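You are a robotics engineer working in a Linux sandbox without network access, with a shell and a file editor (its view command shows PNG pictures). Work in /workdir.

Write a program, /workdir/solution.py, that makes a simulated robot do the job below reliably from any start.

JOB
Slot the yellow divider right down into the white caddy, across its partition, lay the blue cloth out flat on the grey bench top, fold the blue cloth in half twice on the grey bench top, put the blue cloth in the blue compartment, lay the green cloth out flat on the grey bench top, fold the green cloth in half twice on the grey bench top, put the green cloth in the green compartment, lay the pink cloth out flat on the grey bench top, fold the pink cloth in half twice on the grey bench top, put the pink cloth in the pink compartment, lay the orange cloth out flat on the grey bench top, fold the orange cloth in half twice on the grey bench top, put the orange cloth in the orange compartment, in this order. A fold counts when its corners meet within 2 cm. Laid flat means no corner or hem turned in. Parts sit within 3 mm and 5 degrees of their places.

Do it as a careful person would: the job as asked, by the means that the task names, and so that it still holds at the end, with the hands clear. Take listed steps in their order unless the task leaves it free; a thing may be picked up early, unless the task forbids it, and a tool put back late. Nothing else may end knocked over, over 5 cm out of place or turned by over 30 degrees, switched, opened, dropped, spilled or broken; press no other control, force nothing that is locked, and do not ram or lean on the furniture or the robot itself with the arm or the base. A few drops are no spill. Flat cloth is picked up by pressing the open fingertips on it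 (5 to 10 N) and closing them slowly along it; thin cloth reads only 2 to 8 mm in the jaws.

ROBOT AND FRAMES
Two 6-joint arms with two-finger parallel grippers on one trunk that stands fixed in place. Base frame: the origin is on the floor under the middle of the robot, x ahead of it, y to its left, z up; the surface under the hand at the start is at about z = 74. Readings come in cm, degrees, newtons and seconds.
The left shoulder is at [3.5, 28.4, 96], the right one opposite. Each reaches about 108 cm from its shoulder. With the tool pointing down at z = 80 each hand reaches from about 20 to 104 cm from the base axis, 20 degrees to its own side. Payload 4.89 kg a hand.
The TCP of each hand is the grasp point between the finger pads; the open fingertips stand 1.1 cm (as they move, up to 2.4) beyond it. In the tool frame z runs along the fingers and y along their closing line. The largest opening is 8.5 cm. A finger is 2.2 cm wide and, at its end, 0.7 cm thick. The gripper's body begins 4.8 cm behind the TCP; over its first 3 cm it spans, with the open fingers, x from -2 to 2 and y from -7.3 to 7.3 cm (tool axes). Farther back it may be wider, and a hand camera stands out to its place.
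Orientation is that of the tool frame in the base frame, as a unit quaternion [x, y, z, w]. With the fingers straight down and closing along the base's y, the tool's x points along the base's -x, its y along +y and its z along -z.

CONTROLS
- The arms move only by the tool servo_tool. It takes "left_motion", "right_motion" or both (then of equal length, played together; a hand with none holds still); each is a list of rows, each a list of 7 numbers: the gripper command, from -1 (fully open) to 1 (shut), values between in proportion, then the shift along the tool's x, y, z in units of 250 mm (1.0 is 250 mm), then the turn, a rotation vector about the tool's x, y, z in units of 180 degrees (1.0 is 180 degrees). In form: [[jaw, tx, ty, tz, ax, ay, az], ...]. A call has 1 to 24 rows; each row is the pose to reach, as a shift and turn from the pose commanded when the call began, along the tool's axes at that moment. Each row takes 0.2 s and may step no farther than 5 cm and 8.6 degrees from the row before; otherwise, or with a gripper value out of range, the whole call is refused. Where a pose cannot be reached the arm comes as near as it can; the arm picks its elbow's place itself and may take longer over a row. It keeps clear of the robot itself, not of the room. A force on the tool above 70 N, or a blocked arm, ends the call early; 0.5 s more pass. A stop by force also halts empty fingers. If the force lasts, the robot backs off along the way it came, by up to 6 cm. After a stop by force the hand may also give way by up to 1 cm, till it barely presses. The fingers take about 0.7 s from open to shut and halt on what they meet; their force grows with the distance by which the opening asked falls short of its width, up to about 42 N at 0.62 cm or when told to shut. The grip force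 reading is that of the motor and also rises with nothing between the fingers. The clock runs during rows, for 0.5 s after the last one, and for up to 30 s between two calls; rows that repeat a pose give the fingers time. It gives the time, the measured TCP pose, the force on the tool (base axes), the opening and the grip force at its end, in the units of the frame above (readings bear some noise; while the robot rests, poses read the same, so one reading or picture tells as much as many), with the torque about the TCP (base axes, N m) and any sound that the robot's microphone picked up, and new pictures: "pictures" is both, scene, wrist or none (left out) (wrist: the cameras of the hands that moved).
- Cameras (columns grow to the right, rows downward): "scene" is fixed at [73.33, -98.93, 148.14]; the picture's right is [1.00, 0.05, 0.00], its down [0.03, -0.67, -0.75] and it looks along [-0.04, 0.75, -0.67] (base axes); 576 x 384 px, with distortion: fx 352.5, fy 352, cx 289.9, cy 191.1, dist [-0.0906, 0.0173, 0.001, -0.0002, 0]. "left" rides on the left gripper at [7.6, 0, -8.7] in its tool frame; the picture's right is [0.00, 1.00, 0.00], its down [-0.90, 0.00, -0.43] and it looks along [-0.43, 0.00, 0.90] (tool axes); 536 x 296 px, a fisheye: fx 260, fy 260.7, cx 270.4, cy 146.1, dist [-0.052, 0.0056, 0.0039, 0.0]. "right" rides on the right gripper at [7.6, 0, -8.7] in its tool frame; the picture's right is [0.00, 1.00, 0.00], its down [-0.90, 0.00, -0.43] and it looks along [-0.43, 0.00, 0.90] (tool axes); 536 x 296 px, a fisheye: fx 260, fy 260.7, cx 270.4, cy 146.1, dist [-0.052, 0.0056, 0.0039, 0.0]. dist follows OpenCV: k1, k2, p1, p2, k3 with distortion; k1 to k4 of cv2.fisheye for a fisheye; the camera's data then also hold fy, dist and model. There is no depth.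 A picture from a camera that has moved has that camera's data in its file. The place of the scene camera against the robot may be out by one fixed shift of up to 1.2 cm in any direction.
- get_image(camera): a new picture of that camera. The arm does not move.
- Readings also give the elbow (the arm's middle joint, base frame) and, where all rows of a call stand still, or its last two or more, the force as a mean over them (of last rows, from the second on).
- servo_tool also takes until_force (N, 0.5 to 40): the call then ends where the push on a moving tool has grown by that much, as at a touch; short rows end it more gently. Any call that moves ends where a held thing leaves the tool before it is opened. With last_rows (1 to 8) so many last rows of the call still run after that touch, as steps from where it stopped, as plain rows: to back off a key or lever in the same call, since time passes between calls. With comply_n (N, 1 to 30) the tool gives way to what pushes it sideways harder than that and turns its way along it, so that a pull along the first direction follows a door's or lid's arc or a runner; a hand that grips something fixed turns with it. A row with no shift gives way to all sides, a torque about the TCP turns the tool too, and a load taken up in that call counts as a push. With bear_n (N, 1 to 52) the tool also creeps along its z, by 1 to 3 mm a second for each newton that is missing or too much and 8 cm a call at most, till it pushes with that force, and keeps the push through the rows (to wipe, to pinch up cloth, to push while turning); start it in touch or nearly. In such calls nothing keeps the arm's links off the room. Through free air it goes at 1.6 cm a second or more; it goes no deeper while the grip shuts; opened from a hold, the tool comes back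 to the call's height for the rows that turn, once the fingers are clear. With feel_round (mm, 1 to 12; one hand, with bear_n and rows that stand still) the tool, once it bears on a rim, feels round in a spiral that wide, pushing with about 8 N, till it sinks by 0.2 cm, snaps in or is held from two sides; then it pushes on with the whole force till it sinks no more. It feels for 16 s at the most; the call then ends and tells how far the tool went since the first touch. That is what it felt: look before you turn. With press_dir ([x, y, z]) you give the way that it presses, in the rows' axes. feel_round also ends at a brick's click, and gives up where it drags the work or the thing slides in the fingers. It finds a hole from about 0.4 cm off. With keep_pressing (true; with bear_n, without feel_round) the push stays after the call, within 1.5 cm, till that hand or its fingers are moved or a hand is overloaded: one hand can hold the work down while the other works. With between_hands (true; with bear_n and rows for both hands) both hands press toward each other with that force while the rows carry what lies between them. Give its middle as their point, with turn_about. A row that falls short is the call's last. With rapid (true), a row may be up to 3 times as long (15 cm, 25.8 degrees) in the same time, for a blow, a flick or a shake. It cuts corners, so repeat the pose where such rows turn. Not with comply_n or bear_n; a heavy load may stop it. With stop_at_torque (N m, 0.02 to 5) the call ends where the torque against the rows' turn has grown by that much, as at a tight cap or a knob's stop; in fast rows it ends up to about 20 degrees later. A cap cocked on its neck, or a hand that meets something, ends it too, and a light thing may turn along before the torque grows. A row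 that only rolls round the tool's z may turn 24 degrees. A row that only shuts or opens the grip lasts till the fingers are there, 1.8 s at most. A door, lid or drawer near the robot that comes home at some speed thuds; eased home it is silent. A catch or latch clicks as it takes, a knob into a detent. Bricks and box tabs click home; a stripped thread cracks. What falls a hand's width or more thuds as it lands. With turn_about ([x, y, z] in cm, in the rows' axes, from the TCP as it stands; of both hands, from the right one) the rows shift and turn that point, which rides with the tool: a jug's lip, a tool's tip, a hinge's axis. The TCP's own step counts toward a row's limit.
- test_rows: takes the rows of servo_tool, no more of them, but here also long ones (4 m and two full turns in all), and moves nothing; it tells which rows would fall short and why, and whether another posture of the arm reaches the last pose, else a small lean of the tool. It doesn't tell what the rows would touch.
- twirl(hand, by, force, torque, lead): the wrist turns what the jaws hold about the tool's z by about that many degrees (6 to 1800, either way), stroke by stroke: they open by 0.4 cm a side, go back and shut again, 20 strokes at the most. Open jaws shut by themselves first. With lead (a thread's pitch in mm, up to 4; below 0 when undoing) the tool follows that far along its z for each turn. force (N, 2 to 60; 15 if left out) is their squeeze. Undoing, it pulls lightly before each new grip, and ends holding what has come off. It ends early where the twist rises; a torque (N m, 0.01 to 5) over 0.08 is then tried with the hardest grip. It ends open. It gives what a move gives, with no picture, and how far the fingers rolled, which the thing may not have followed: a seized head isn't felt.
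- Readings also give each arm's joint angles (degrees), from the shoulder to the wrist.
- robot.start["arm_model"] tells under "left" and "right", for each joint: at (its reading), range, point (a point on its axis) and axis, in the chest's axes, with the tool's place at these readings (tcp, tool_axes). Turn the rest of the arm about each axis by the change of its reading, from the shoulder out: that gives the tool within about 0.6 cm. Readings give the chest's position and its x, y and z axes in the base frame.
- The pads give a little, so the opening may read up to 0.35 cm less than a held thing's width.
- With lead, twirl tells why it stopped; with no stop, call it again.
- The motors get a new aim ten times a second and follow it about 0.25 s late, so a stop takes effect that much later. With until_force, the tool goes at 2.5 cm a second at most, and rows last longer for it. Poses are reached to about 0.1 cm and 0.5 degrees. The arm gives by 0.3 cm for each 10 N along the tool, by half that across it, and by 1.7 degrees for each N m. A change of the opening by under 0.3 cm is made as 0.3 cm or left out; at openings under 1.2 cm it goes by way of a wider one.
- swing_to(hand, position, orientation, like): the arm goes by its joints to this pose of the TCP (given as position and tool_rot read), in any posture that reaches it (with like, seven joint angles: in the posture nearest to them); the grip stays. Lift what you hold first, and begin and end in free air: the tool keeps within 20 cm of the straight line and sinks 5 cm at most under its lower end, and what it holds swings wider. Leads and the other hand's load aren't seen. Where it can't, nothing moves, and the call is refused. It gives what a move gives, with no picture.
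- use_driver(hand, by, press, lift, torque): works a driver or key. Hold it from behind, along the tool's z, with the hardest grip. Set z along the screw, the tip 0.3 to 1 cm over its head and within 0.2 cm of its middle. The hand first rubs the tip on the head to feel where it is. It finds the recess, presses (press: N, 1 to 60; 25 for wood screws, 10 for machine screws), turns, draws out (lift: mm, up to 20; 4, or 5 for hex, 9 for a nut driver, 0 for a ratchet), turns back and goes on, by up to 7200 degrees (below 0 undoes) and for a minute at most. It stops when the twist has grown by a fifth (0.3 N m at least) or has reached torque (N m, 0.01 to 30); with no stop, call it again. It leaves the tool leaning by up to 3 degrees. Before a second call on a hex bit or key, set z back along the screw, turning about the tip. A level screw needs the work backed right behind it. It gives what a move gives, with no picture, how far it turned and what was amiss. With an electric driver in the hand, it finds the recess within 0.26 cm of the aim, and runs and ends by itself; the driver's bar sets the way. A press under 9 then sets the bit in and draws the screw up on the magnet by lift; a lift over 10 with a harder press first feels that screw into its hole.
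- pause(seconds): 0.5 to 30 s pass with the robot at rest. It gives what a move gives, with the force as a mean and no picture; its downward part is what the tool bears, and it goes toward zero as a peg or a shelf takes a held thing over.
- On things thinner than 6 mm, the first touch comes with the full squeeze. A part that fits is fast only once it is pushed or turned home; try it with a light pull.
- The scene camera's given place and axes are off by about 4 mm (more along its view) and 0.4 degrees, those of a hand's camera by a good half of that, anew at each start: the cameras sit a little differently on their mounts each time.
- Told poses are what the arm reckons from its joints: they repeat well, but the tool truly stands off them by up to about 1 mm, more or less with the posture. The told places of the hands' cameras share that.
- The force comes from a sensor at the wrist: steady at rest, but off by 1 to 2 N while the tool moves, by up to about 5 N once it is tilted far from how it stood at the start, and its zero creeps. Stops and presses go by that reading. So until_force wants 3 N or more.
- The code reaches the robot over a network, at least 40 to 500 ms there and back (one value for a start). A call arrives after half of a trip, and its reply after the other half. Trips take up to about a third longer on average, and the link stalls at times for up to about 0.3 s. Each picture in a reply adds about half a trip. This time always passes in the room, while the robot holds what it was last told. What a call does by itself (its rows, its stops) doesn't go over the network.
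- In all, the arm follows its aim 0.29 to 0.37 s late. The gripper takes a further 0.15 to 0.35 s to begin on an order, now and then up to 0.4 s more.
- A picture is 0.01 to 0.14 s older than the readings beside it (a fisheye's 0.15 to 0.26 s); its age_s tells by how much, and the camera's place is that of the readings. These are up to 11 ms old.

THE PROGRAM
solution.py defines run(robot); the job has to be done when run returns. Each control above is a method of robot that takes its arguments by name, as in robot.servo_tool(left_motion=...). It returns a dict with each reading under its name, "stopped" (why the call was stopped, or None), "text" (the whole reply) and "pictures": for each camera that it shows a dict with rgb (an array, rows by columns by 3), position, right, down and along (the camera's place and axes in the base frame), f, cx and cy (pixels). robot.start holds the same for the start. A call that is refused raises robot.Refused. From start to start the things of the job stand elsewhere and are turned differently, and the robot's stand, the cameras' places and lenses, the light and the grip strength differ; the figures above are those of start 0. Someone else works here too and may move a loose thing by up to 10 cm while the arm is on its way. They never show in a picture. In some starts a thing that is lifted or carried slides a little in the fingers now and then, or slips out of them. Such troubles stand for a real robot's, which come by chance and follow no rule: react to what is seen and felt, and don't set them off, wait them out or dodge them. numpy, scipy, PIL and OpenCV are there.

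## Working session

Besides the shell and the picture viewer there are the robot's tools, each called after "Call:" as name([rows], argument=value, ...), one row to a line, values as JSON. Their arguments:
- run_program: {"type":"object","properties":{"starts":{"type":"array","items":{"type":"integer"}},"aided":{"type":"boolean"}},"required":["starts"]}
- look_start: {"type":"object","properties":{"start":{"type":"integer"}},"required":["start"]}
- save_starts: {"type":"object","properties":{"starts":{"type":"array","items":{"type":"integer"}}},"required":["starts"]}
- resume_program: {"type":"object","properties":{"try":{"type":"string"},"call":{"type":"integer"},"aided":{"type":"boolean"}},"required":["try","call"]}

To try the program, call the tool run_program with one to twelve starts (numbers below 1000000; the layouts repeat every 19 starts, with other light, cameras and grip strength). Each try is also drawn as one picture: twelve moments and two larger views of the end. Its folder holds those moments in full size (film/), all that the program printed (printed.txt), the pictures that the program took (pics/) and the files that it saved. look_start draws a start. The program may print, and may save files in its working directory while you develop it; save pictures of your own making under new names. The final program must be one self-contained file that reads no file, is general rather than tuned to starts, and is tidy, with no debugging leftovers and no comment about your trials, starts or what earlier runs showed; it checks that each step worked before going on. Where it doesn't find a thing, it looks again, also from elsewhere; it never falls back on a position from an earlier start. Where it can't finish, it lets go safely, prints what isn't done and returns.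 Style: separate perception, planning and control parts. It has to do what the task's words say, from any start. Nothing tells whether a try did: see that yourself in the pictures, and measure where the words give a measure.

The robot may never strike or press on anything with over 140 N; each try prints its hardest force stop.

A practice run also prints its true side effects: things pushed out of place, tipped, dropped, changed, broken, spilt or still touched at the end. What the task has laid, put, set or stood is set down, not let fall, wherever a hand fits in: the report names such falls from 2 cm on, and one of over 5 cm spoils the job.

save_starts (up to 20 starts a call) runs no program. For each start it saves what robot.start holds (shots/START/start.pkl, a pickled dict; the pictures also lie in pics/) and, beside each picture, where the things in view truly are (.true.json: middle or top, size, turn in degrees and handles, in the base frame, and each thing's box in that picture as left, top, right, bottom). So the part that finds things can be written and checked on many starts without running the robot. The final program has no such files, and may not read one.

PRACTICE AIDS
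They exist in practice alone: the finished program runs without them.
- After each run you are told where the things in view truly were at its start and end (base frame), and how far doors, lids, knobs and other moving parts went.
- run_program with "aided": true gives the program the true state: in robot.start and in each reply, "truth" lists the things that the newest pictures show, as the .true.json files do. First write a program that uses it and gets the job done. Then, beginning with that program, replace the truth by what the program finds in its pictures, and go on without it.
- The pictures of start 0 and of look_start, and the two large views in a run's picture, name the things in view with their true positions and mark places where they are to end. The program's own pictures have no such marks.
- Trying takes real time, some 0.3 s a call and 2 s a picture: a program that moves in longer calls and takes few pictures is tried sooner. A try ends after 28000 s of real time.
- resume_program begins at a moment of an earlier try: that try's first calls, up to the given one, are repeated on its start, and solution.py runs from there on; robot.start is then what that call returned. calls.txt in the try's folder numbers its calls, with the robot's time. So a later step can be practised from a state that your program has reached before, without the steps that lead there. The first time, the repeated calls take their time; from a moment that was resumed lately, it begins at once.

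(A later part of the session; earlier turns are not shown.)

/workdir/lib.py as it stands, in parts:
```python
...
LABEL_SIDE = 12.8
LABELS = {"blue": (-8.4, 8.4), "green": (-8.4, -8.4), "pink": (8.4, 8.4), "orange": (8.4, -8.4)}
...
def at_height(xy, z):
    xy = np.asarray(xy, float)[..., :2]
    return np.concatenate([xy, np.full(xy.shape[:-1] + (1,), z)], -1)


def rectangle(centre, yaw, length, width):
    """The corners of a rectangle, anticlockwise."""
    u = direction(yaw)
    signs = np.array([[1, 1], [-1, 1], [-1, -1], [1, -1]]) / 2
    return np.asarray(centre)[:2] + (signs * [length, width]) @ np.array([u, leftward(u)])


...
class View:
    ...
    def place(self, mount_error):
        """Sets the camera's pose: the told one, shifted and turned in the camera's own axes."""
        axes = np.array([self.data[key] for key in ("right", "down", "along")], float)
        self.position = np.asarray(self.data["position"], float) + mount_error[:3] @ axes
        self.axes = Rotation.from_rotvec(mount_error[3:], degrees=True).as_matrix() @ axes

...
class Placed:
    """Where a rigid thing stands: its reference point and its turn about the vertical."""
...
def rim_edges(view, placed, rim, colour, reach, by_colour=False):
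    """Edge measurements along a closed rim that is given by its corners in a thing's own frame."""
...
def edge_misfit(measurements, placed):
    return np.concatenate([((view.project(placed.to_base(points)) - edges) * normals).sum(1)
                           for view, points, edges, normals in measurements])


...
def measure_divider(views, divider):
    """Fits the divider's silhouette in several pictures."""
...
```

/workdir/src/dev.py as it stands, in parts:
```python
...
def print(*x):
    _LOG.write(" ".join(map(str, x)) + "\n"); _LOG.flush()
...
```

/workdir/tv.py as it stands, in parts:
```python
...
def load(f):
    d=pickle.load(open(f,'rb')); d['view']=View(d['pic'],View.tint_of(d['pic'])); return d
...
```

```bash
cd /workdir && cat src/p6_hands.py src/p7_job.py src/dev.py src/dev2.py src/e10.py src/e5.py
```

```text
class Hands:
    """What the hands do over the bench."""

    def __init__(self, arms, reach):
        self.arms, self.reach = arms, reach
        self.bench_z = NOMINAL_BENCH_Z

    def travel(self, goals, then=(), **options):
        """Takes hands to poses, over the things on the bench and round each other. A hand with no goal rests."""
        now = self.arms.poses()
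        rests = {hand: self.reach.rest(hand, self.bench_z).but(yaw=np.clip(now[hand].yaw, -100, 100)) for hand in HANDS}
        goals = {**rests, **goals}
        clear = self.bench_z + FINGERTIP + 7
        first, last = ({hand: pose.at(z=max(pose.position[2], clear)) for hand, pose in poses.items()}
                       for poses in (now, goals))
        apart = [{hand: rests[hand].but(yaw=poses[hand].yaw) for hand in HANDS} for poses in (first, last)]
        routes = [[]] + [[{hand: last[hand], OTHER[hand]: first[OTHER[hand]]}] for hand in HANDS]
        route = next((via for via in routes
                      if all(self.reach.passes(a, b) for a, b in zip([first] + via, via + [last]))), apart)
        stages = [first, *route, last, goals, *({**rests, **stage} for stage in then)]
        moving = [hand for hand in HANDS if not all(self.arms.is_at(hand, stage[hand]) for stage in stages)]
        if moving:
            self.arms.follow([{hand: stage[hand] for hand in moving} for stage in stages], **options)

    def raise_by(self, hands, *heights, **options):
        self.arms.go({hand: [now.raised(height) for height in heights]
                      for hand, now in self.arms.poses(hands).items()}, **options)

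    def holding(self):
        return [hand for hand in HANDS if self.arms.opening[hand] == 0 and self.arms.width(hand) > 0.06]

    def pinch(self, poses, press=7.0):
        """Presses the open fingertips on cloth, shuts them along it and lifts. Gives the hands that hold it."""
        self.travel({hand: pose.raised(0.7) for hand, pose in poses.items()},
                    then=[{hand: pose.raised(height) for hand, pose in poses.items()} for height in (0.2, -0.05)])
        self.arms.shut(poses, rows=int(1.4 * max(pose.opening for pose in poses.values()) + 0.6), bear_n=press)
        self.arms.move({hand: [now.raised(height) for height in (0.25, 0.3, 0.35, 0.5, 3)]
                        for hand, now in self.arms.poses(poses).items()})
        return self.holding()

    def spread(self, plan):
        """Lifts a pinched cloth till it hangs free and lays it down along the plan's track."""
        track = plan.track
        both = len(track.yaws) == 2
        length = CLOTH_SIDE if both else CLOTH_SIDE * np.sqrt(2)
        free = length - P["across"] - IN_JAWS - 0.1
        track = replace(track, origin=track.origin - at_height(track.way, 0) * (length / 2 + 2))
        now = self.arms.poses(track.yaws)
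        if both:
            self.arms.follow([{hand: pose.raised(7) for hand, pose in now.items()}, track.at(-2, free + 3)], step=4)
            track = self.stretch(track, -2, free + 3)
        else:
            self.arms.follow([{hand: self.reach.drawn_in(hand, pose.raised(height)) for hand, pose in now.items()}
                              for height in (10, free)] + [track.at(-1, free + 3.5)], step=4)
        tilt = track.steepest(self.reach, free + 4, P["tilt"])
        self.arms.follow([track.at(3, free - 2.5), track.at(free - 0.5, 2.5, tilt), track.at(free, 0.3, tilt)], step=3)
        self.arms.open(track.yaws, 1.5)
        self.arms.follow([track.at(free + 4, 1, tilt, 1.5), track.at(free + 4, 4, tilt / 2, 1.5),
                          track.at(free - 5, 4, 0, 1.5), track.at(free - 5, 0.45, 0, 1.5)], step=3)
        if P["sweep"] == 1:
            self.arms.follow([track.at(free + 6, 0.45, 0, 1.5), track.at(free + 6, 3, 0, 1.5)], step=1.2)
        else:
            self.arms.follow([track.at(free + 1.5, 0.45, 0, 1.5), track.at(free + 6, 3, 0, 1.5)], step=1.2)

    def stretch(self, track, along, height):
        """Draws the hands apart till the cloth between them is just taut. Gives the track at that span."""
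        self.arms.move(track.spanning(CLOTH_SIDE * 1.3).at(along, height), step=0.2, until_force=3)
        if len(self.holding()) < 2:
            raise Trouble("the cloth slipped out of the fingers")
        left, right = self.arms.poses().values()
        return track.spanning(norm(left.tips - right.tips) - 0.4)

    def drape(self, track, free, drag, tilt, height):
        """Hangs a cloth from the pinched crease, draws it straight along the track and lets go.

        It ends up about the track's origin. Gives the track with its origin where the fingers opened.
        """
        tail = -CLOTH_SIDE / 4
        end = tail + free + 0.7
        tilt = track.steepest(self.reach, end + 4, tilt)
        now = self.arms.poses(track.yaws)
        self.arms.follow([{hand: pose.raised(5) for hand, pose in now.items()}, track.at(tail / 2 - 1, free + 1.5),
                          track.at(tail - drag, free + 1.5), track.at(tail - drag + 3, free - 1.5),
                          track.at(tail, free - 3.5), track.at(end - 1.7, 3, tilt), track.at(end, height, tilt)],
                         step=2.5)
        self.arms.open(track.yaws, 2.4)
        self.arms.follow([track.at(end + 0.3 + tilt / 12, 4.5 - tilt / 25, tilt, 2.4)], step=2)
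        return replace(track, origin=track.origin + end * at_height(track.way, 0))

    def clamp(self, track):
        """Takes a folded cloth by its upstanding crease at the track's origin, one finger sliding under it."""
        tilt = 30

        def stage(along, height, opening):
            return track.at(along, height + opening / 2 * np.sin(np.radians(tilt)), tilt, opening)

        self.travel(stage(3, 0.15, 4), then=[stage(2, 0.15, 4), stage(0.7, 0.15, 4)])
        self.arms.follow([stage(0.3, 0.15, 3), stage(0, 0.15, 2), stage(0, 0.4, 1.4), stage(0, 0.8, 0)], hold=2)
        return self.holding()

    def let_go(self):
        """Sets down whatever the hands hold, and clears them."""
        for hand in self.holding():
            now = self.arms.pose(hand)
            self.arms.move({hand: now.at(z=self.bench_z + FINGERTIP + 2)}, step=0.5, until_force=5)
        self.arms.open(HANDS, 4.0)
        self.arms.move({hand: self.reach.drawn_in(hand, now.raised(8)) for hand, now in self.arms.poses().items()})


# ======================================================================================
# The job
# ======================================================================================

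class Job:
    def __init__(self, robot):
        self.arms = Arms(robot)
        self.reach = Reach(robot.start)
        self.hands = Hands(self.arms, self.reach)
        self.bench = BenchMap()
        self.caddy = None
        self.hand = "right"

    @property
    def z(self):
        return self.hands.bench_z

    def caddy_outline(self):
        return rectangle(self.caddy.position, self.caddy.yaw, CADDY_SIDE + 2, CADDY_SIDE + 2)

    def look_down(self, xy, height):
        """Takes a picture from over a place, with the leading hand where it can get there."""
        options = {hand: self.reach.lookout(hand, xy, self.z + height, self.arms.pose(hand).yaw) for hand in HANDS}
        hand = min(HANDS, key=lambda hand: options[hand][0] + 7 * (hand != self.hand))
        self.hands.travel({hand: options[hand][1]}, hold=1)
        view = self.arms.look(hand)
        self.bench.update(view, self.z, self.caddy_outline())
        return view

    def see_cloth(self, colour, height=48, thickness=0.15, near=None):
        """Looks at a cloth, from elsewhere if need be, till its whole outline shows."""
        search = [(55, 0), (75, 25), (75, -25), (50, 35)]
        cloth = None
        for _ in range(7):
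            near = self.bench.place_of(colour) if near is None else near
            if near is None and not search:
                break
            near = search.pop(0) if near is None else near
            cloth = find_cloth(self.look_down(near, height), colour, self.z + thickness, near, self.caddy_outline())
            if cloth and cloth.whole:
                break
            near, height = cloth and cloth.middle, min(height + 5, 55)
        if cloth is None:
            raise Trouble(f"the {colour} cloth is nowhere to be seen")
        return cloth

    def hindrance_at(self, colour):
        hindrance = self.bench.hindrance(colour)

        def total(polygon):
            points = np.round((polygon - self.bench.xy[0, 0]) / self.bench.CELL).astype(np.int32)[:, ::-1]
            return (cv2.fillPoly(np.zeros_like(hindrance), [points.copy()], 1) * hindrance).sum() * self.bench.CELL ** 2
        return total

    def is_flat(self, cloth):
        side, dent = cloth.misfit(CLOTH_SIDE, CLOTH_SIDE)
        return side < 0.9 and dent < 0.9

    def lay_flat(self, colour):
        shunned, near, way = [], None, np.array([-1.0, 0.0])
        for _ in range(8):
            cloth = self.see_cloth(colour, 38 if near is None else 48, near=near)
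            if self.is_flat(cloth):
                return cloth, way
            spot = work_spot(self.bench, colour, self.reach, self.z)
            plan = plan_spread(cloth, spot, self.z, self.reach, self.hindrance_at(colour), shunned)
            try:
                held = self.hands.pinch(plan.pinches)
                if len(held) < len(plan.pinches):
                    shunned += [pose.xy for hand, pose in plan.pinches.items() if hand not in held]
                    raise Trouble("a pinch missed")
                self.bench.forget(colour)
                self.hands.spread(plan)
                shunned, near, way = [], plan.track.origin[:2], plan.track.way
            except Trouble as trouble:
                print("VAR TROUBLE", trouble)
                self.hands.let_go()
        raise Trouble("it would not lie flat")

    def put_away(self, colour):
        cloth, way = self.lay_flat(colour)
        track = first_fold(cloth, self.z, way)
        if len(self.hands.pinch(track.at(0, 0, 0, 3.4))) < 2:
            raise Trouble("a pinch missed")
        self.hands.drape(track, CLOTH_SIDE / 2 - 1.7, 5, 35, 1.6)
        cloth = self.see_cloth(colour, 46, 0.4, track.origin[:2])
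        track = second_fold(cloth, self.z, self.hand)
        w = P["w2"]
        if not self.hands.pinch(track.at(0, 0.3 - 0.014 * w * w, 0, w)):
            raise Trouble("a pinch missed")
        free = CLOTH_SIDE / 2 - 2.6
        crease = self.hands.drape(track, free, 8, 0, 0.9)
        self.see_cloth(colour, 30, 0.7, track.origin[:2])
        for _ in range(P["redrape"]):
            if not self.hands.clamp(crease):
                raise Trouble("the clamp missed")
            self.arms.follow([track.at(3, 4)])
            crease = self.hands.drape(track, free, 8, 0, 0.9)
            self.see_cloth(colour, 30, 0.7, track.origin[:2])
        if not self.hands.clamp(crease):
            raise Trouble("the clamp missed")
        goal = self.caddy.to_base([*LABELS[colour], 0])
        way = -direction(wrap(self.caddy.yaw, 180))
        yaw = track.yaws[self.hand] + wrap(heading(way) - heading(track.way))
        into = Track(goal, way, {self.hand: yaw})
        self.arms.follow([track.at(-2, 12), track.at(-2, 19)], step=2.5)
        self.arms.follow([into.at(-12, 19), into.at(-12, free + 1.5), into.at(free - 8, 4), into.at(free - 6, 1.2)], step=2.5)
        self.arms.open([self.hand], 2.4)
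        self.bench.forget(colour)
        self.look_down(goal[:2], 30)

# ---- dev only
import time as _time, pickle as _pickle, traceback as _tb
_LOG = open("log.txt", "w"); _T0 = _time.time(); TRUTH = {}; _N = [0]
def print(*x):
    _LOG.write(" ".join(map(str, x)) + "\n"); _LOG.flush()
np.set_printoptions(precision=2, suppress=True, linewidth=200)
STARTX = [60.94,59.24,64.31,54.21,54.8,67.3,53.87,69.08,70.52,69.14,61.25,53.31,63.98,52.37,52.33,67.05,62.49,53.88,66.24]
def which(robot): return int(np.argmin(np.abs(np.array(STARTX) - robot.start["left_position"][0])))
def _note(r):
    t = r.get("truth")
    if t:
        for x in (t.get("things") if isinstance(t, dict) else t): TRUTH[x["name"]] = x
class Spy:
    def __init__(s, robot):
        s._r = robot; s.start = robot.start; s.Refused = robot.Refused; _note(robot.start); s.last = robot.start
    def __getattr__(s, name):
        def call(**kw):
            _N[0] += 1
            r = getattr(s._r, name)(**kw); _note(r)
            who = ">".join(f.name for f in _tb.extract_stack()[-7:-1] if f.name not in ("play", "move", "go", "<module>", "_run_code", "_run_module_as_main", "run", "wrapped"))
            if name == "get_image":
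                p = r["pictures"][kw["camera"]]
                _pickle.dump(dict(pic=p, cam=kw["camera"], truth=dict(TRUTH), who=who), open(f"v{_N[0]:04d}.pkl", "wb"))
                print(f"  #{_N[0]} {who} {kw['camera']}")
            elif "clock" in r:
                hs = [h for h in HANDS if h + "_motion" in kw]
                extra = [e for e in r["text"].split("chest axes")[-1].split("\n")[1:] if not e.startswith("truth")]
                print(f"  #{_N[0]} {_time.time()-_T0:.0f}s t={r['clock']} {who}", *[f"| {h[0]} {r[h+'_position']} F{r.get(h+'_mean force', r[h+'_contact_force'])} w{r[h+'_gripper_width']} g{r[h+'_grip_force']}" for h in hs], *([">>", extra] if extra else []))
            return r
        return call
def show(name):
    t = TRUTH.get(name)
    if t: print("TRUE", name, *([t["own_corners"], t["lies_open"], t["top_z"]] if "own_corners" in t else [t["centre"], t["yaw"], t.get("tilt")]))

def dist(name):
    t = TRUTH.get(name + " cloth")
    if not t: return "?"
    c = np.array(t["own_corners"]); return f"{[round(float(norm(c[i, :2] - c[j, :2])), 1) for i, j in ((0, 1), (1, 2), (2, 3), (3, 0), (0, 2), (1, 3))]} {(c[:, 2] - 74).round(1)} {t['lies_open']} top{round(t['top_z'] - 74, 1)}".replace(",", "")
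_see = Job.see_cloth
def see_cloth(self, colour, height=48, thickness=0.15, near=None):
    c = _see(self, colour, height, thickness, near); fr = c.frame()
    print("SEE", _N[0], colour, thickness, "|", c.middle.round(1), round(c.area), norm(np.roll(fr, -1, 0) - fr).round(1), abs(c.dents(fr)[1]).max().round(1), "| T", dist(colour)); return c
Job.see_cloth = see_cloth
_plan = plan_spread
def plan_spread(*a):
    vary(); t = _time.process_time(); p = _plan(*a)
    print("PLAN", _N[0], repr([(h[0], *[round(float(x), 1) for x in (*q.tips[:2], q.yaw, q.lean)]) for h, q in p.pinches.items()]), "|", p.track.origin[:2], round(heading(p.track.way)), *P.values(), f"{_time.process_time() - t:.1f}s"); return p
_pinch = Hands.pinch
def pinch(self, poses, *a, **k):
    r = _pinch(self, poses, *a, **k); print("PINCH", [self.arms.width(h) for h in poses]); return r
Hands.pinch = pinch
_stretch = Hands.stretch
def stretch(self, *a):
    r = _stretch(self, *a); print("SPAN", round(2 * abs(r.offsets["left"]), 1)); return r
Hands.stretch = stretch
def vary(): pass
RNG = [None]
def vary():
    r = RNG[0]; a, w = [(1.7, 3.2), (2.3, 3.6)][r.integers(2)]
    P.update(along=[1.9, 3.0][r.integers(2)], across=a, opening=w, sweep=int(r.integers(1, 3)), w2=[4.0, 5.0, 6.0][r.integers(3)])
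def run(robot):
    robot = Spy(robot); job = Job(robot); s = which(robot); RNG[0] = np.random.default_rng(s)
    views = {c: job.arms.view_of(c, p) for c, p in robot.start["pictures"].items()}
    job.caddy = next(f for f in (spot_caddy(views[c], 74) for c in ("right", "scene", "left")) if f)
    job.caddy = measure_caddy([job.look_down(job.caddy.position[:2], 42)], job.caddy)[0]
    job.hands.travel({"right": viewpoint((55, 0), 124, 90)}); job.look_down((55, 0), 50)
    for colour in ("blue", "green" if s % 2 else "pink"):
        try: job.put_away(colour); print("SEE", _N[0], colour, 1.0, "| DONE | T", dist(colour))
        except Trouble as t: print("VAR TROUBLE", t); job.hands.let_go()
        except Exception: print("VAR", _tb.format_exc()); return

def run(robot):
    robot = Spy(robot); arms = Arms(robot); reach = Reach(robot.start); z = 74.0
    views = {c: arms.view_of(c, p) for c, p in robot.start["pictures"].items()}
    found = [spot_caddy(views[c], z) for c in ("right", "scene", "left")]; print(found)
    caddy = next(f for f in found if f)
    h = "right"; vs = []
    c = caddy.position[:2]
    for off, hh, yaw in (((0, 0), 42, 0), ((0, 3), 30, -90), ((0, 0), 20, 0), ((0, 4), 30, 90)):
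        arms.go({h: reach.drawn_in(h, viewpoint(c + off, z + hh, yaw, -18)), "left": reach.rest("left", z)}, hold=1); vs.append(arms.look(h))
    caddy = spot_caddy(vs[0], z); print(caddy)
    caddy, err = measure_caddy(vs, caddy, True); arms.mount_error[h] = err; print("CADDY", caddy, err); show("white cloth caddy")
    div = spot_divider(vs[0], z + 5.8); print(div)
    dv = []
    for off, yaw in (((0, 10), -90), ((0, -10), 90))[::-1]:
        arms.go({h: viewpoint(div.position[:2] + off, z + 24, yaw, 12)}, hold=1); dv.append(arms.look(h))
    for v in (dv[:1], dv[1:], vs, dv): print("DIV", measure_divider(v, div))
    div = measure_divider(dv, div); show("yellow divider")
    g = Pose(div.position + [0, 0, 2.4], wrap(div.yaw, 180), 0, 3.0)
    arms.go({h: [g.raised(10), g.raised(4)]}); arms.look(h)
    arms.settle(h, g); p0 = arms.pose(h)
    arms.grip([h], 0.0, rows=4); print(p0, arms.pose(h), arms.reply["right_ft_torque"])
    g = g.but(opening=0.0)
    arms.go({h: g.raised(4.6)}, step=1.5); arms.look(h); show("yellow divider")
    over = g.at(caddy.position[:2]).raised(4.6).but(yaw=wrap(caddy.yaw, 180))
    arms.go({h: over}, step=3); v = arms.look(h); show("yellow divider")
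    try:
        c2, _ = measure_caddy([v], caddy); print("CLOSE", c2)
    except Trouble as t: print(t); c2 = caddy
    over = over.at(c2.position[:2]).raised(-0.7)
    arms.settle(h, over); print(arms.pose(h)); arms.look(h); show("yellow divider")
    st = arms.move({h: over.at(z=g.position[2] - 0.5)}, step=0.3, until_force=5); print("RESULT", g.position[2] - arms.pose(h).position[2], arms.reply["right_ft_torque"]); arms.look(h); show("yellow divider")
    if arms.pose(h).position[2] > g.position[2]:
        arms.grip([h], 0.0, rows=2, bear_n=12, feel_round=3); print("FELT", g.position[2] - arms.pose(h).position[2], arms.reply["right_ft_torque"]); arms.look(h); show("yellow divider")
    arms.grip([h], 0.0, rows=6, bear_n=20); print("PUSHED", g.position[2] - arms.pose(h).position[2])
    arms.grip([h], 3.0); arms.go({h: arms.pose(h).raised(10)}); arms.look(h); show("yellow divider"); show("white cloth caddy")
    arms.go({"right": reach.drawn_in("right", viewpoint((58, -22), z + 50)), "left": reach.drawn_in("left", viewpoint((58, 22), z + 50))}); arms.look("left"); arms.look("right")
    for cl, h in (("blue", "left"), ("green", "left"), ("pink", "left"), ("orange", "right")):
        arms.go({h: reach.drawn_in(h, viewpoint(TRUTH[cl + " cloth"]["centre"][:2], z + 36)), OTHER[h]: reach.rest(OTHER[h], z)}); arms.look(h)
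```

```bash
cd /workdir && cat sheet.py tv.py mont.py t3.py; ls runs; ls runs/011* | head -30; ls runs/011/* | head -60
```

```text
import sys,ast
from tv import *
run=sys.argv[1]; cols=int(sys.argv[2]) if len(sys.argv)>2 else 9; only=sys.argv[3].split(',') if len(sys.argv)>3 else None; T=[]
quiet=len(sys.argv)>4
for d in sorted(glob.glob(f'runs/{run}' if 'start' in run else f'runs/{run}_*')):
    if not quiet: print('\n==',d[5:],end='')
    L=open(d+'/log.txt').read().split('\n'); plans={int(l.split()[1]):ast.literal_eval(l.split(' ',2)[2].split('|')[0]) for l in L if l.startswith('PLAN')}
    for l in L:
        if l.startswith('  #') or not l: continue
        if not quiet: print(('\n' if l.startswith(('SEE','VAR')) else '')+' '.join(l.replace(',','').split()).replace('[ ','[').replace('SEE ',''),end=' ')
        if l.startswith('SEE'):
            _,n,cl,th=l.split()[:4]; n=int(n); th=float(th)
            if only and str(th) not in only and cl not in only: continue
            f=f'{d}/v{n:04d}.pkl'; x=load(f); t=x['truth'].get(cl+' cloth')
            c=find_cloth(x['view'],cl,74+th,t['centre'] if t else x['view'].position,CAD(x['truth']) if th<1 else None)
            half=20 if th<.3 else 15 if th<.6 else 10
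            top=TopView(x['view'],74+th,c.middle if c else x['view'].position,half,half/110); im,px=draw(top)
            for k,p in enumerate(t['own_corners'] if t else []): cv2.circle(im,px(p),3,(0,255,255) if p[2]<74.9 else (255,255,0),1)
            if c and th<.3:
                for k in c.corners():
                    if k.promise>0.05: cv2.putText(im,f"{k.promise*100:.0f}",px(k.tip),0,0.4,(0,0,200),1)
            for h,a,b,yaw,_ in plans.get(n,[]): cv2.polylines(im,[np.array([px(q) for q in rectangle((a,b),yaw,2.2,4)])],True,(255,255,255))
            cv2.putText(im,f"{d.split('start')[1]}#{n}",(2,11),0,0.45,(0,0,255),1); T.append(im)
if T: mont(T,'v/a.png',cols,1)
import sys,pickle,glob,numpy as np,cv2
from lib import *
from mont import mont
def load(f):
    d=pickle.load(open(f,'rb')); d['view']=View(d['pic'],View.tint_of(d['pic'])); return d
def draw(top,sc=1):
    im=np.clip(top.rgb[::-1,::-1,::-1]*190,0,255).astype(np.uint8).copy()
    im=cv2.resize(im,None,fx=sc,fy=sc,interpolation=cv2.INTER_CUBIC); n=top.rgb.shape[0]
    px=lambda p:(int((n-1-(p[1]-top.origin[1])/top.cell)*sc),int((n-1-(p[0]-top.origin[0])/top.cell)*sc))
    return im,px
def tile(f,cl,half=20,cell=0.125,z=74.5):
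    d=load(f); t=d['truth'][cl+' cloth']
    top=TopView(d['view'],z,t['centre'],half,cell); im,px=draw(top)
    for k,c in enumerate(t['own_corners']):
        cv2.circle(im,px(c),3,(0,255,255),1); cv2.putText(im,f"{k}:{c[2]-74:.1f}",px(c),0,0.4,(0,255,255),1)
    cv2.putText(im,f[5:-4],(2,10),0,0.4,(255,255,255),1)
    return im
CAD=lambda t: rectangle(t['white cloth caddy']['centre'],0,35,35) if 'white cloth caddy' in t else None
def ctile(f,cl,half=16,cell=0.12,d=None,label=None):
    d=d or load(f); t=d['truth'][cl+' cloth']
    c=find_cloth(d['view'],cl,74.15,t['centre'],CAD(d['truth']))
    top=TopView(d['view'],74.15,c.middle if c else t['centre'],half,cell); im,px=draw(top)
    for k,p in enumerate(t['own_corners']):
        cv2.circle(im,px(p),4,(0,255,255) if p[2]<74.9 else (255,255,0),1)
    if c:
        for p in c.outline[::3]: cv2.circle(im,px(p),0,(0,0,0),1)
        for k in c.corners():
            if k.promise>0.03:
                for w in (k.ahead,k.behind): cv2.line(im,px(k.tip),px(k.tip+2.5*w),(0,0,255),1)
                cv2.putText(im,f"{k.promise*100:.0f}",px(k.tip),0,0.45,(0,0,200),1)
    cv2.putText(im,label or f[5:-4]+('' if c and c.whole else ' CUT'),(2,10),0,0.4,(0,0,0),1)
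    return im
import sys,cv2,numpy as np,os
def mont(fs,out,cols=2,sc=1.5):
    ims=[]
    for f in fs:
        im=cv2.imread(f) if isinstance(f,str) else f
        im=cv2.resize(im,None,fx=sc,fy=sc,interpolation=cv2.INTER_CUBIC if sc>1 else cv2.INTER_AREA)
        if isinstance(f,str): cv2.putText(im,os.path.basename(f)[:-4],(3,14),0,0.5,(0,255,255),1)
        ims.append(im)
    H=max(i.shape[0] for i in ims);W=max(i.shape[1] for i in ims)
    rows=(len(ims)+cols-1)//cols
    M=np.zeros((rows*H,cols*W,3),np.uint8)
    for k,i in enumerate(ims): M[k//cols*H:k//cols*H+i.shape[0],k%cols*W:k%cols*W+i.shape[1]]=i
    cv2.imwrite(out,M)
if __name__=='__main__':
    mont(sys.argv[4:],sys.argv[1],int(sys.argv[2]),float(sys.argv[3]))
from tv import *
import time
T=[]
for d in sorted(glob.glob('runs/006_start*')):
    s=int(d.split('start')[1]); reach=Reach(pickle.load(open(f'shots/{s}/start.pkl','rb')))
    fs=sorted(glob.glob(d+'/v*.pkl')); b=BenchMap()
    for f in fs[-6:]:
        x=load(f); b.update(x['view'],74,CAD(x['truth']))
    pal=np.array([[0,0,0],[200,200,200],[255,0,0],[0,200,0],[200,100,255],[0,120,255]],np.uint8); im=cv2.resize(pal[b.cover+2][::-1,::-1],None,fx=2,fy=2,interpolation=0)
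    px=lambda p:(int((70-p[1])*4),int((135-p[0])*4))
    for k,cl in enumerate(CLOTHS):
        x=load(fs[-4+k]); c=find_cloth(x['view'],cl,74.15,b.place_of(cl),CAD(x['truth']))
        t=time.time(); spot=work_spot(b,cl,reach,74); j=Job.__new__(Job); j.bench=b
        p=plan_spread(c,spot,74,reach,j.hindrance_at(cl),[])
        print(s,cl,spot,[(h,q.tips[:2].round(1),round(q.yaw),q.lean) for h,q in p.pinches.items()],p.track.origin,p.track.way.round(1),p.track.yaws,round(time.time()-t,1))
        cv2.polylines(im,[np.array([px(q) for q in rectangle(spot,0,25.5,25.5)])],True,pal[k+2].tolist())
        b.forget(cl)
    T.append(im[80:480,60:520])
mont(T,'v/a.png',3,1)
002_start0
003_start0
003_start10
003_start2
003_start5
004_start0
004_start1
004_start10
004_start12
004_start2
004_start4
004_start5
004_start9
005_start0
005_start1
005_start10
005_start2
005_start4
005_start5
006_start13
006_start17
006_start18
006_start3
006_start4
006_start6
007_start0
007_start1
007_start10
007_start2
007_start4
007_start5
008_start0
008_start1
008_start10
008_start2
008_start4
008_start5
009_start0
009_start2
009_start3
009_start4
009_start5
009_start6
010_start0
010_start1
010_start2
010_start3
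010_start4
010_start5
011_start0
011_start13
011_start16
011_start17
011_start3
011_start8
runs/011_start0:
calls.txt
film
film.png
log.txt
pics
printed.txt
solution.py
v0002.pkl
v0004.pkl
v0006.pkl
v0017.pkl
v0025.pkl
v0033.pkl
v0041.pkl
v0049.pkl
v0051.pkl
v0063.pkl
v0074.pkl
v0086.pkl
v0097.pkl
v0108.pkl
v0119.pkl
v0121.pkl

runs/011_start13:
calls.txt
film
film.png
log.txtls: cannot access 'runs/011/*': No such file or directory
```

View /workdir/start0/pics/000_scene.png

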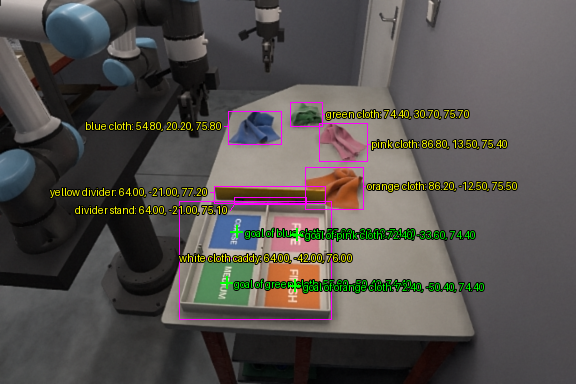

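```bash
cd /workdir && for s in 17 18 3; do echo == $s; grep -v '^  #' runs/006_start$s/log.txt | cut -c1-220 | sed -n 3,40p; done; ls runs/006_start17/pics | head -40; grep '^  #' runs/006_start17/log.txt | sed -n 14,32p | cut -c1-330
```

```text
== 17
CADDY Placed(position=array([ 53.9 , -46.97,  73.52]), yaw=np.float64(0.059318319428333335)) [-0.07 -0.17  0.3   0.51 -0.11  0.2 ]
TRUE white cloth caddy [54.0, -47.0, 76.0] -90.0 0
Placed(position=array([ 53.55, -26.38,  77.2 ]), yaw=0.5906556248664856)
DIV Placed(position=array([ 53.61, -25.37,  76.17]), yaw=np.float64(-0.02787335808514383))
DIV Placed(position=array([ 53.79, -26.48,  76.38]), yaw=np.float64(0.1613697913544027))
DIV Placed(position=array([ 53.97, -25.91,  76.45]), yaw=np.float64(0.04747943860607785))
DIV Placed(position=array([ 54.47, -26.  ,  77.37]), yaw=np.float64(0.0848881463067292))
TRUE yellow divider [54.0, -26.0, 77.2] -90.0 0
Pose(position=array([ 54.46, -25.96,  79.79]), yaw=np.float64(-0.11459152082901491), lean=np.float64(-0.0), opening=3.0, roll=np.float64(0.0)) Pose(position=array([ 54.46, -25.96,  79.78]), yaw=np.float64(-0.114591520829
TRUE yellow divider [53.9, -26.1, 81.8] -90.0 0
TRUE yellow divider [53.4, -47.1, 81.8] -90.0 0
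CLOSE Placed(position=array([ 54.15, -47.09,  73.54]), yaw=np.float64(0.08954582325838448))
Pose(position=array([ 54.09, -47.07,  83.63]), yaw=np.float64(0.3437722706915629), lean=np.float64(0.0006875404161565485), opening=0.0, roll=np.float64(0.22918074986257392))
TRUE yellow divider [53.6, -47.2, 81.0] -90.0 0
RESULT -3.166481527167903 [-0.02, -0.04, -0.01]
TRUE yellow divider [53.6, -47.1, 80.4] -90.0 1
FELT -1.4264815271679083 [0.03, -0.27, 0.11]
TRUE yellow divider [53.6, -47.4, 78.8] -90.0 6
PUSHED -1.4164815271679032
TRUE yellow divider [53.6, -47.4, 78.8] -90.0 6
TRUE white cloth caddy [54.0, -47.3, 76.0] -90.0 0
== 18
CADDY Placed(position=array([ 69.13, -52.14,  73.91]), yaw=np.float64(0.2875327838603988)) [-0.15 -0.23  0.49  0.36  0.13  0.17]
TRUE white cloth caddy [69.0, -52.0, 76.0] -90.0 0
Placed(position=array([ 68.59, -31.44,  77.2 ]), yaw=0.8951771259307861)
DIV Placed(position=array([ 68.7 , -30.71,  76.49]), yaw=np.float64(0.2580856554322197))
DIV Placed(position=array([ 69.03, -31.42,  76.74]), yaw=np.float64(0.3229274404482162))
DIV Placed(position=array([ 69.06, -31.02,  76.71]), yaw=np.float64(0.21920895360768292))
DIV Placed(position=array([ 69.45, -31.14,  77.33]), yaw=np.float64(0.3046946671596859))
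TRUE yellow divider [69.0, -31.0, 77.2] -90.0 0
Pose(position=array([ 69.46, -31.22,  79.76]), yaw=np.float64(0.34377330199187695), lean=np.float64(0.00034377123936676863), opening=3.0, roll=np.float64(0.11459048951631444)) Pose(position=array([ 69.49, -31.22,  79.77]
TRUE yellow divider [69.0, -31.1, 81.7] -90.0 0
TRUE yellow divider [68.6, -52.1, 81.8] -90.0 1
CLOSE Placed(position=array([ 69.31, -52.12,  74.01]), yaw=np.float64(0.31987166167221875))
Pose(position=array([ 69.37, -52.09,  83.59]), yaw=np.float64(0.4583619581092613), lean=np.float64(0.0009167141379663838), opening=0.0, roll=np.float64(0.22917914563368721))
TRUE yellow divider [68.9, -52.1, 81.0] -90.0 0
RESULT -3.0609269486148634 [-0.04, 0.01, 0.01]
TRUE yellow divider [68.9, -52.1, 80.2] -90.0 0
FELT -1.6409269486148617 [0.04, -0.08, 0.03]
TRUE yellow divider [68.9, -52.2, 78.9] -90.0 5
PUSHED -1.6209269486148514
TRUE yellow divider [68.9, -52.2, 78.9] -90.0 5
TRUE white cloth caddy [68.8, -52.0, 76.0] -90.0 0
== 3
CADDY Placed(position=array([ 48.9 , -42.04,  73.87]), yaw=np.float64(0.01799988742645408)) [ 0.07  0.1   0.01 -0.01 -0.38  0.06]
TRUE white cloth caddy [49.0, -42.0, 76.0] -90.0 0
Placed(position=array([ 49.16, -21.24,  77.2 ]), yaw=0.6510629057884216)
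DIV Placed(position=array([ 48.87, -20.66,  76.67]), yaw=np.float64(0.06684372887907301))
DIV Placed(position=array([ 48.85, -21.31,  76.73]), yaw=np.float64(0.07549077128343308))
DIV Placed(position=array([ 48.99, -20.93,  76.77]), yaw=np.float64(-0.09368190255056015))
DIV Placed(position=array([ 49.31, -21.01,  77.36]), yaw=np.float64(0.059014216505915755))
TRUE yellow divider [49.0, -21.0, 77.2] -90.0 0
Pose(position=array([ 49.37, -21.  ,  79.8 ]), yaw=np.float64(-0.11459152082898783), lean=np.float64(-0.0), opening=3.0, roll=np.float64(0.0)) Pose(position=array([ 49.31, -21.07,  79.79]), yaw=np.float64(-0.114591520829
TRUE yellow divider [49.0, -20.9, 81.8] -90.0 0
TRUE yellow divider [48.7, -42.0, 81.8] -90.0 0
CLOSE Placed(position=array([ 49.08, -41.99,  73.93]), yaw=np.float64(-0.01692342071994061))
Pose(position=array([ 49.06, -41.98,  83.65]), yaw=np.float64(0.22918258329452712), lean=np.float64(-0.00022918197214323452), opening=0.0, roll=np.float64(-0.11459106246551531))
TRUE yellow divider [48.8, -42.0, 81.1] -90.0 0
RESULT -1.4789398584643436 [0.0, -0.09, 0.0]
TRUE yellow divider [48.9, -42.0, 78.7] -90.0 6
FELT -0.6689398584643556 [-0.05, 0.0, 0.0]
TRUE yellow divider [48.9, -42.0, 77.9] -90.0 3
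PUSHED -0.6589398584643504
TRUE yellow divider [48.8, -41.9, 77.0] -90.0 0
TRUE white cloth caddy [48.8, -42.0, 76.0] -90.0 0
000_left.json
000_left.png
000_right.json
000_right.png
000_scene.json
000_scene.png
002_right.json
002_right.png
005_right.json
005_right.png
007_right.json
007_right.png
010_right.json
010_right.png
012_right.json
012_right.png
015_right.json
015_right.png
017_right.json
017_right.png
025_right.json
025_right.png
027_right.json
027_right.png
032_right.json
032_right.png
034_right.json
034_right.png
037_right.json
037_right.png
042_right.json
042_right.png
044_left.json
044_left.png
045_right.json
045_right.png
048_left.json
048_left.png
050_left.json
050_left.png
  #14 look right
  #15 30s t=24.9 settle | r [54.43, -25.98, 79.74] F[-0.3, -0.2, 0.1] w3.0 g0.1
  #16 31s t=26.1 settle | r [54.55, -26.02, 79.77] F[0.1, 0.2, -0.4] w3.0 g0.1
  #17 32s t=27.2 settle | r [54.46, -25.96, 79.79] F[-0.5, 0.6, -0.5] w3.0 g0.2
  #18 36s t=29.9 grip | r [54.46, -25.96, 79.78] F[-0.58, 0.58, -0.72] w0.4 g22.2
  #19 40s t=31.5  | r [54.41, -26.04, 84.34] F[-0.2, 0.4, -1.9] w0.4 g21.9
  #20 look right
  #21 45s t=33.7  | r [53.86, -47.02, 84.43] F[-0.5, 0.9, -0.6] w0.4 g22.5
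  #22 look right
  #23 48s t=35.0 settle | r [54.2, -47.03, 83.65] F[-0.8, -0.2, -0.5] w0.4 g22.2
  #24 49s t=36.1 settle | r [54.21, -47.12, 83.75] F[-0.7, 0.5, -1.2] w0.4 g22.6
  #25 50s t=37.2 settle | r [54.09, -47.07, 83.63] F[-0.9, 0.4, -1.6] w0.4 g22.0
  #26 look right
  #27 53s t=38.9  | r [54.12, -47.03, 82.94] F[-0.3, 0.3, -0.8] w0.4 g22.3 >> ["stopped in row 5 (right hand): the force on the tool changed by as much as was asked; the commanded pose now lies on the row's line, as far along as the tool got"]
  #28 look right
  #29 93s t=59.7 grip | r [54.11, -47.33, 81.2] F[-0.32, 1.06, 5.94] w0.4 g21.9
  #30 look right
  #31 98s t=61.9 grip | r [54.09, -47.32, 81.19] F[-0.83, 4.22, 17.79] w0.4 g22.5
  #32 102s t=65.3 grip | r [54.09, -47.31, 81.2] F[-0.5, 0.73, -0.73] w3.0 g0.2
```

```bash
cd /workdir && d=runs/006_start17/pics; python3 mont.py v/a.png 2 1.6 $d/007_right.png $d/017_right.png $d/032_right.png $d/042_right.png
```

```text
(no output)
```

View /workdir/v/a.png

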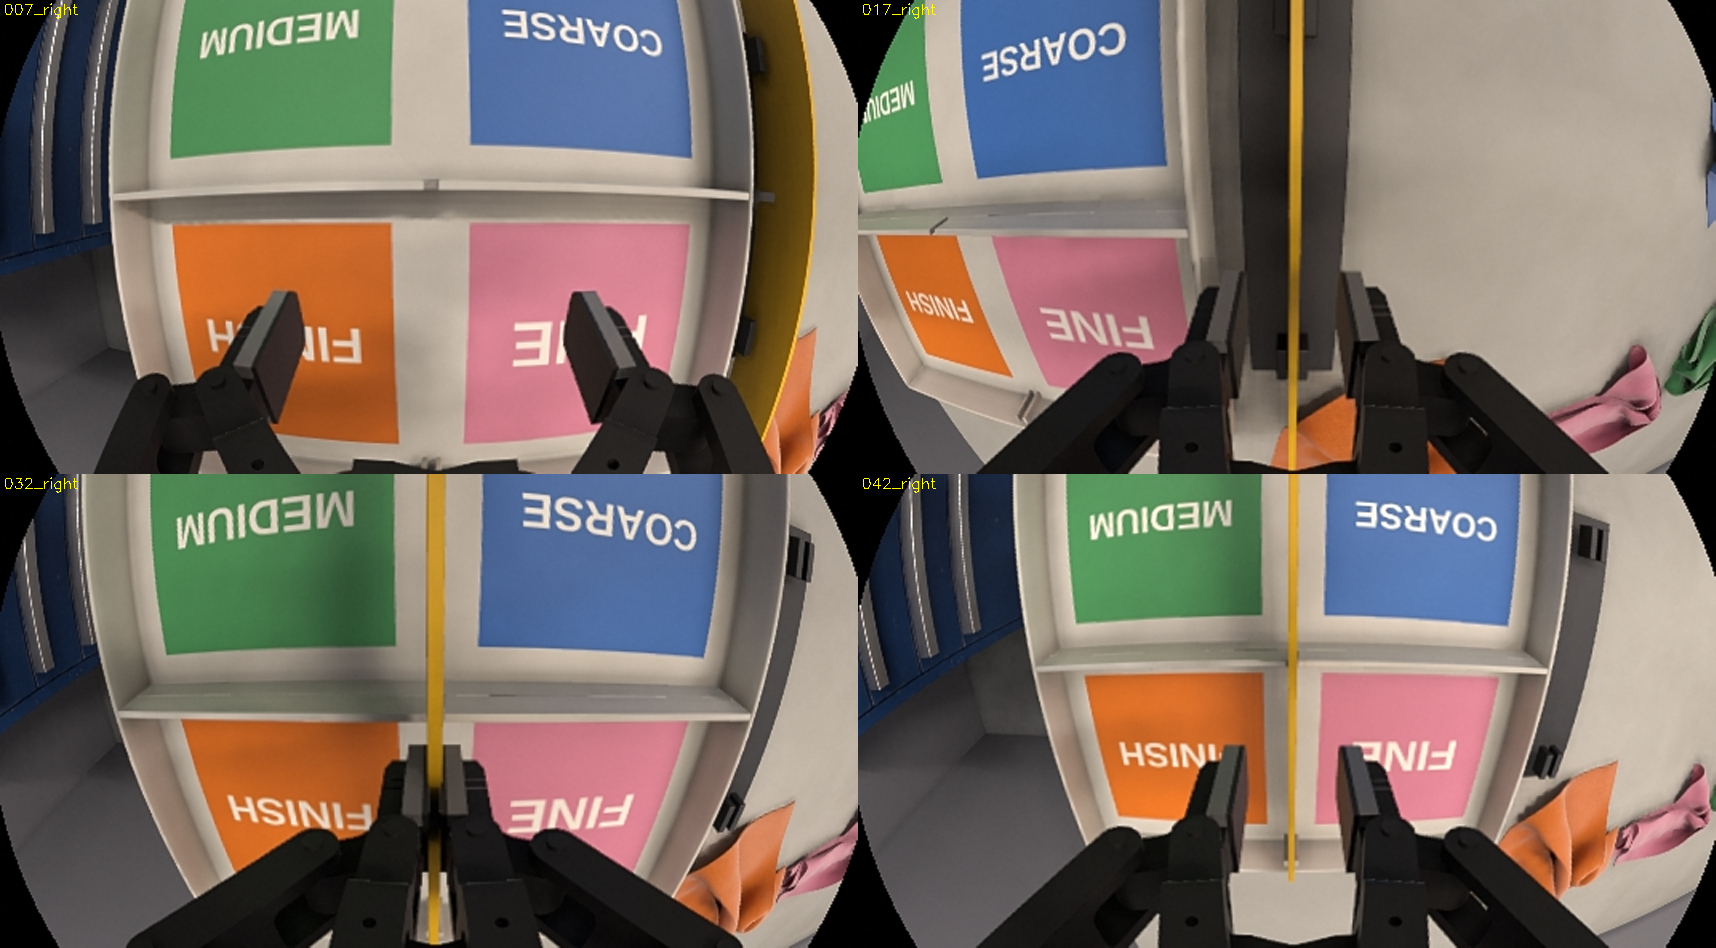

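```bash
cd /workdir && cat > t4.py <<'EOF'
from tv import *
import lib
def fit(views,caddy,zlee,free_size=True,poslee=0.3):
    first=np.r_[caddy.position,caddy.yaw,0,np.zeros(6),1,1]
    lee=np.r_[50,50,zlee,50,1,[poslee]*3,[0.3]*3,[0.05 if free_size else 1e-4]*2]
    rims={c:at_height(rectangle(m,0,LABEL_SIDE,LABEL_SIDE),0) for c,m in LABELS.items()}
    def mis(x):
        for v in views: v.place(x[5:11])
        ms=[]
        for v,p,e,n in M:
            mid=np.sign(p)*[8.4,8.4,0]
            ms.append((v,mid*x[12]+(p-mid)*x[11],e,n))
        return np.r_[edge_misfit(ms,Placed(x[:3],x[3]))+x[4],0.3*(x-first)/lee]
    best=first
    for reach in (14,5,2):
        M=[rim_edges(v,Placed(best[:3],best[3]),rim,c,reach) for v in views for c,rim in rims.items()]
        best=least_squares(mis,best,loss='soft_l1',f_scale=0.3).x; r=mis(best)
    return best,r
for d in sorted(glob.glob('runs/006_start*')):
    fs=sorted(glob.glob(d+'/v*.pkl')); X=[load(f) for f in fs]
    t=X[0]['truth']['white cloth caddy']['centre']; td=np.array(X[0]['truth']['yellow divider']['centre'])
    print(d,t)
    for name,idx,zl,fs_ in (('4 free',[0,1,2,3],5,True),('4 fixz',[0,1,2,3],0.001,False),('8 free',[0,1,2,3,4,5,6,8],5,True),('8 fixz',[0,1,2,3,4,5,6,8],0.001,False)):
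        for x in X: x['view'].place(np.zeros(6))
        b,r=fit([X[i]['view'] for i in idx],Placed(np.array([t[0],t[1],74.4]),0.),zl,fs_)
        for x in X: x['view'].place(b[5:11])
        dv=measure_divider([X[i]['view'] for i in (0,1,2,3)],Placed(td,0.))
        print(' ',name,(b[:2]-t[:2]).round(2),b[2:5].round(2),b[5:11].round(2),b[11:].round(4),len(r),np.percentile(abs(r),[50,85]).round(2),'div',(dv.position-td).round(2),round(dv.yaw,2))
EOF
python3 t4.py
```

```text
runs/006_start13 [69.0, -37.0, 76.0]
  4 free [0.14 0.12] [74.33  0.41 -0.25] [-0.05  0.19  0.02  0.08 -0.41  0.29] [1.0117 0.9961] 1269 [0.12 0.25] div [ 0.14  0.18 -0.09] 0.38
  4 fixz [0.14 0.12] [74.4   0.42  0.19] [-0.05  0.2  -0.04  0.09 -0.41  0.3 ] [1.0021 0.9946] 1268 [0.13 0.28] div [ 0.14  0.18 -0.03] 0.39
  8 free [0.14 0.12] [74.47  0.17 -0.32] [-0.02  0.18 -0.21  0.15 -0.31  0.05] [1.0162 0.9993] 2062 [0.13 0.31] div [0.25 0.18 0.12] 0.17
  8 fixz [0.13 0.12] [74.41  0.14 -0.19] [-0.02  0.16 -0.16  0.16 -0.31  0.02] [1.0139 0.9995] 2061 [0.15 0.33] div [0.25 0.17 0.08] 0.16
runs/006_start17 [54.0, -47.0, 76.0]Traceback (most recent call last):
  File "/workdir/t4.py", line 27, in <module>
    dv=measure_divider([X[i]['view'] for i in (0,1,2,3)],Placed(td,0.))
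  File "/workdir/lib.py", line 348, in measure_divider
    raise Trouble("the divider is not where it was expected")
lib.Trouble: the divider is not where it was expected
```

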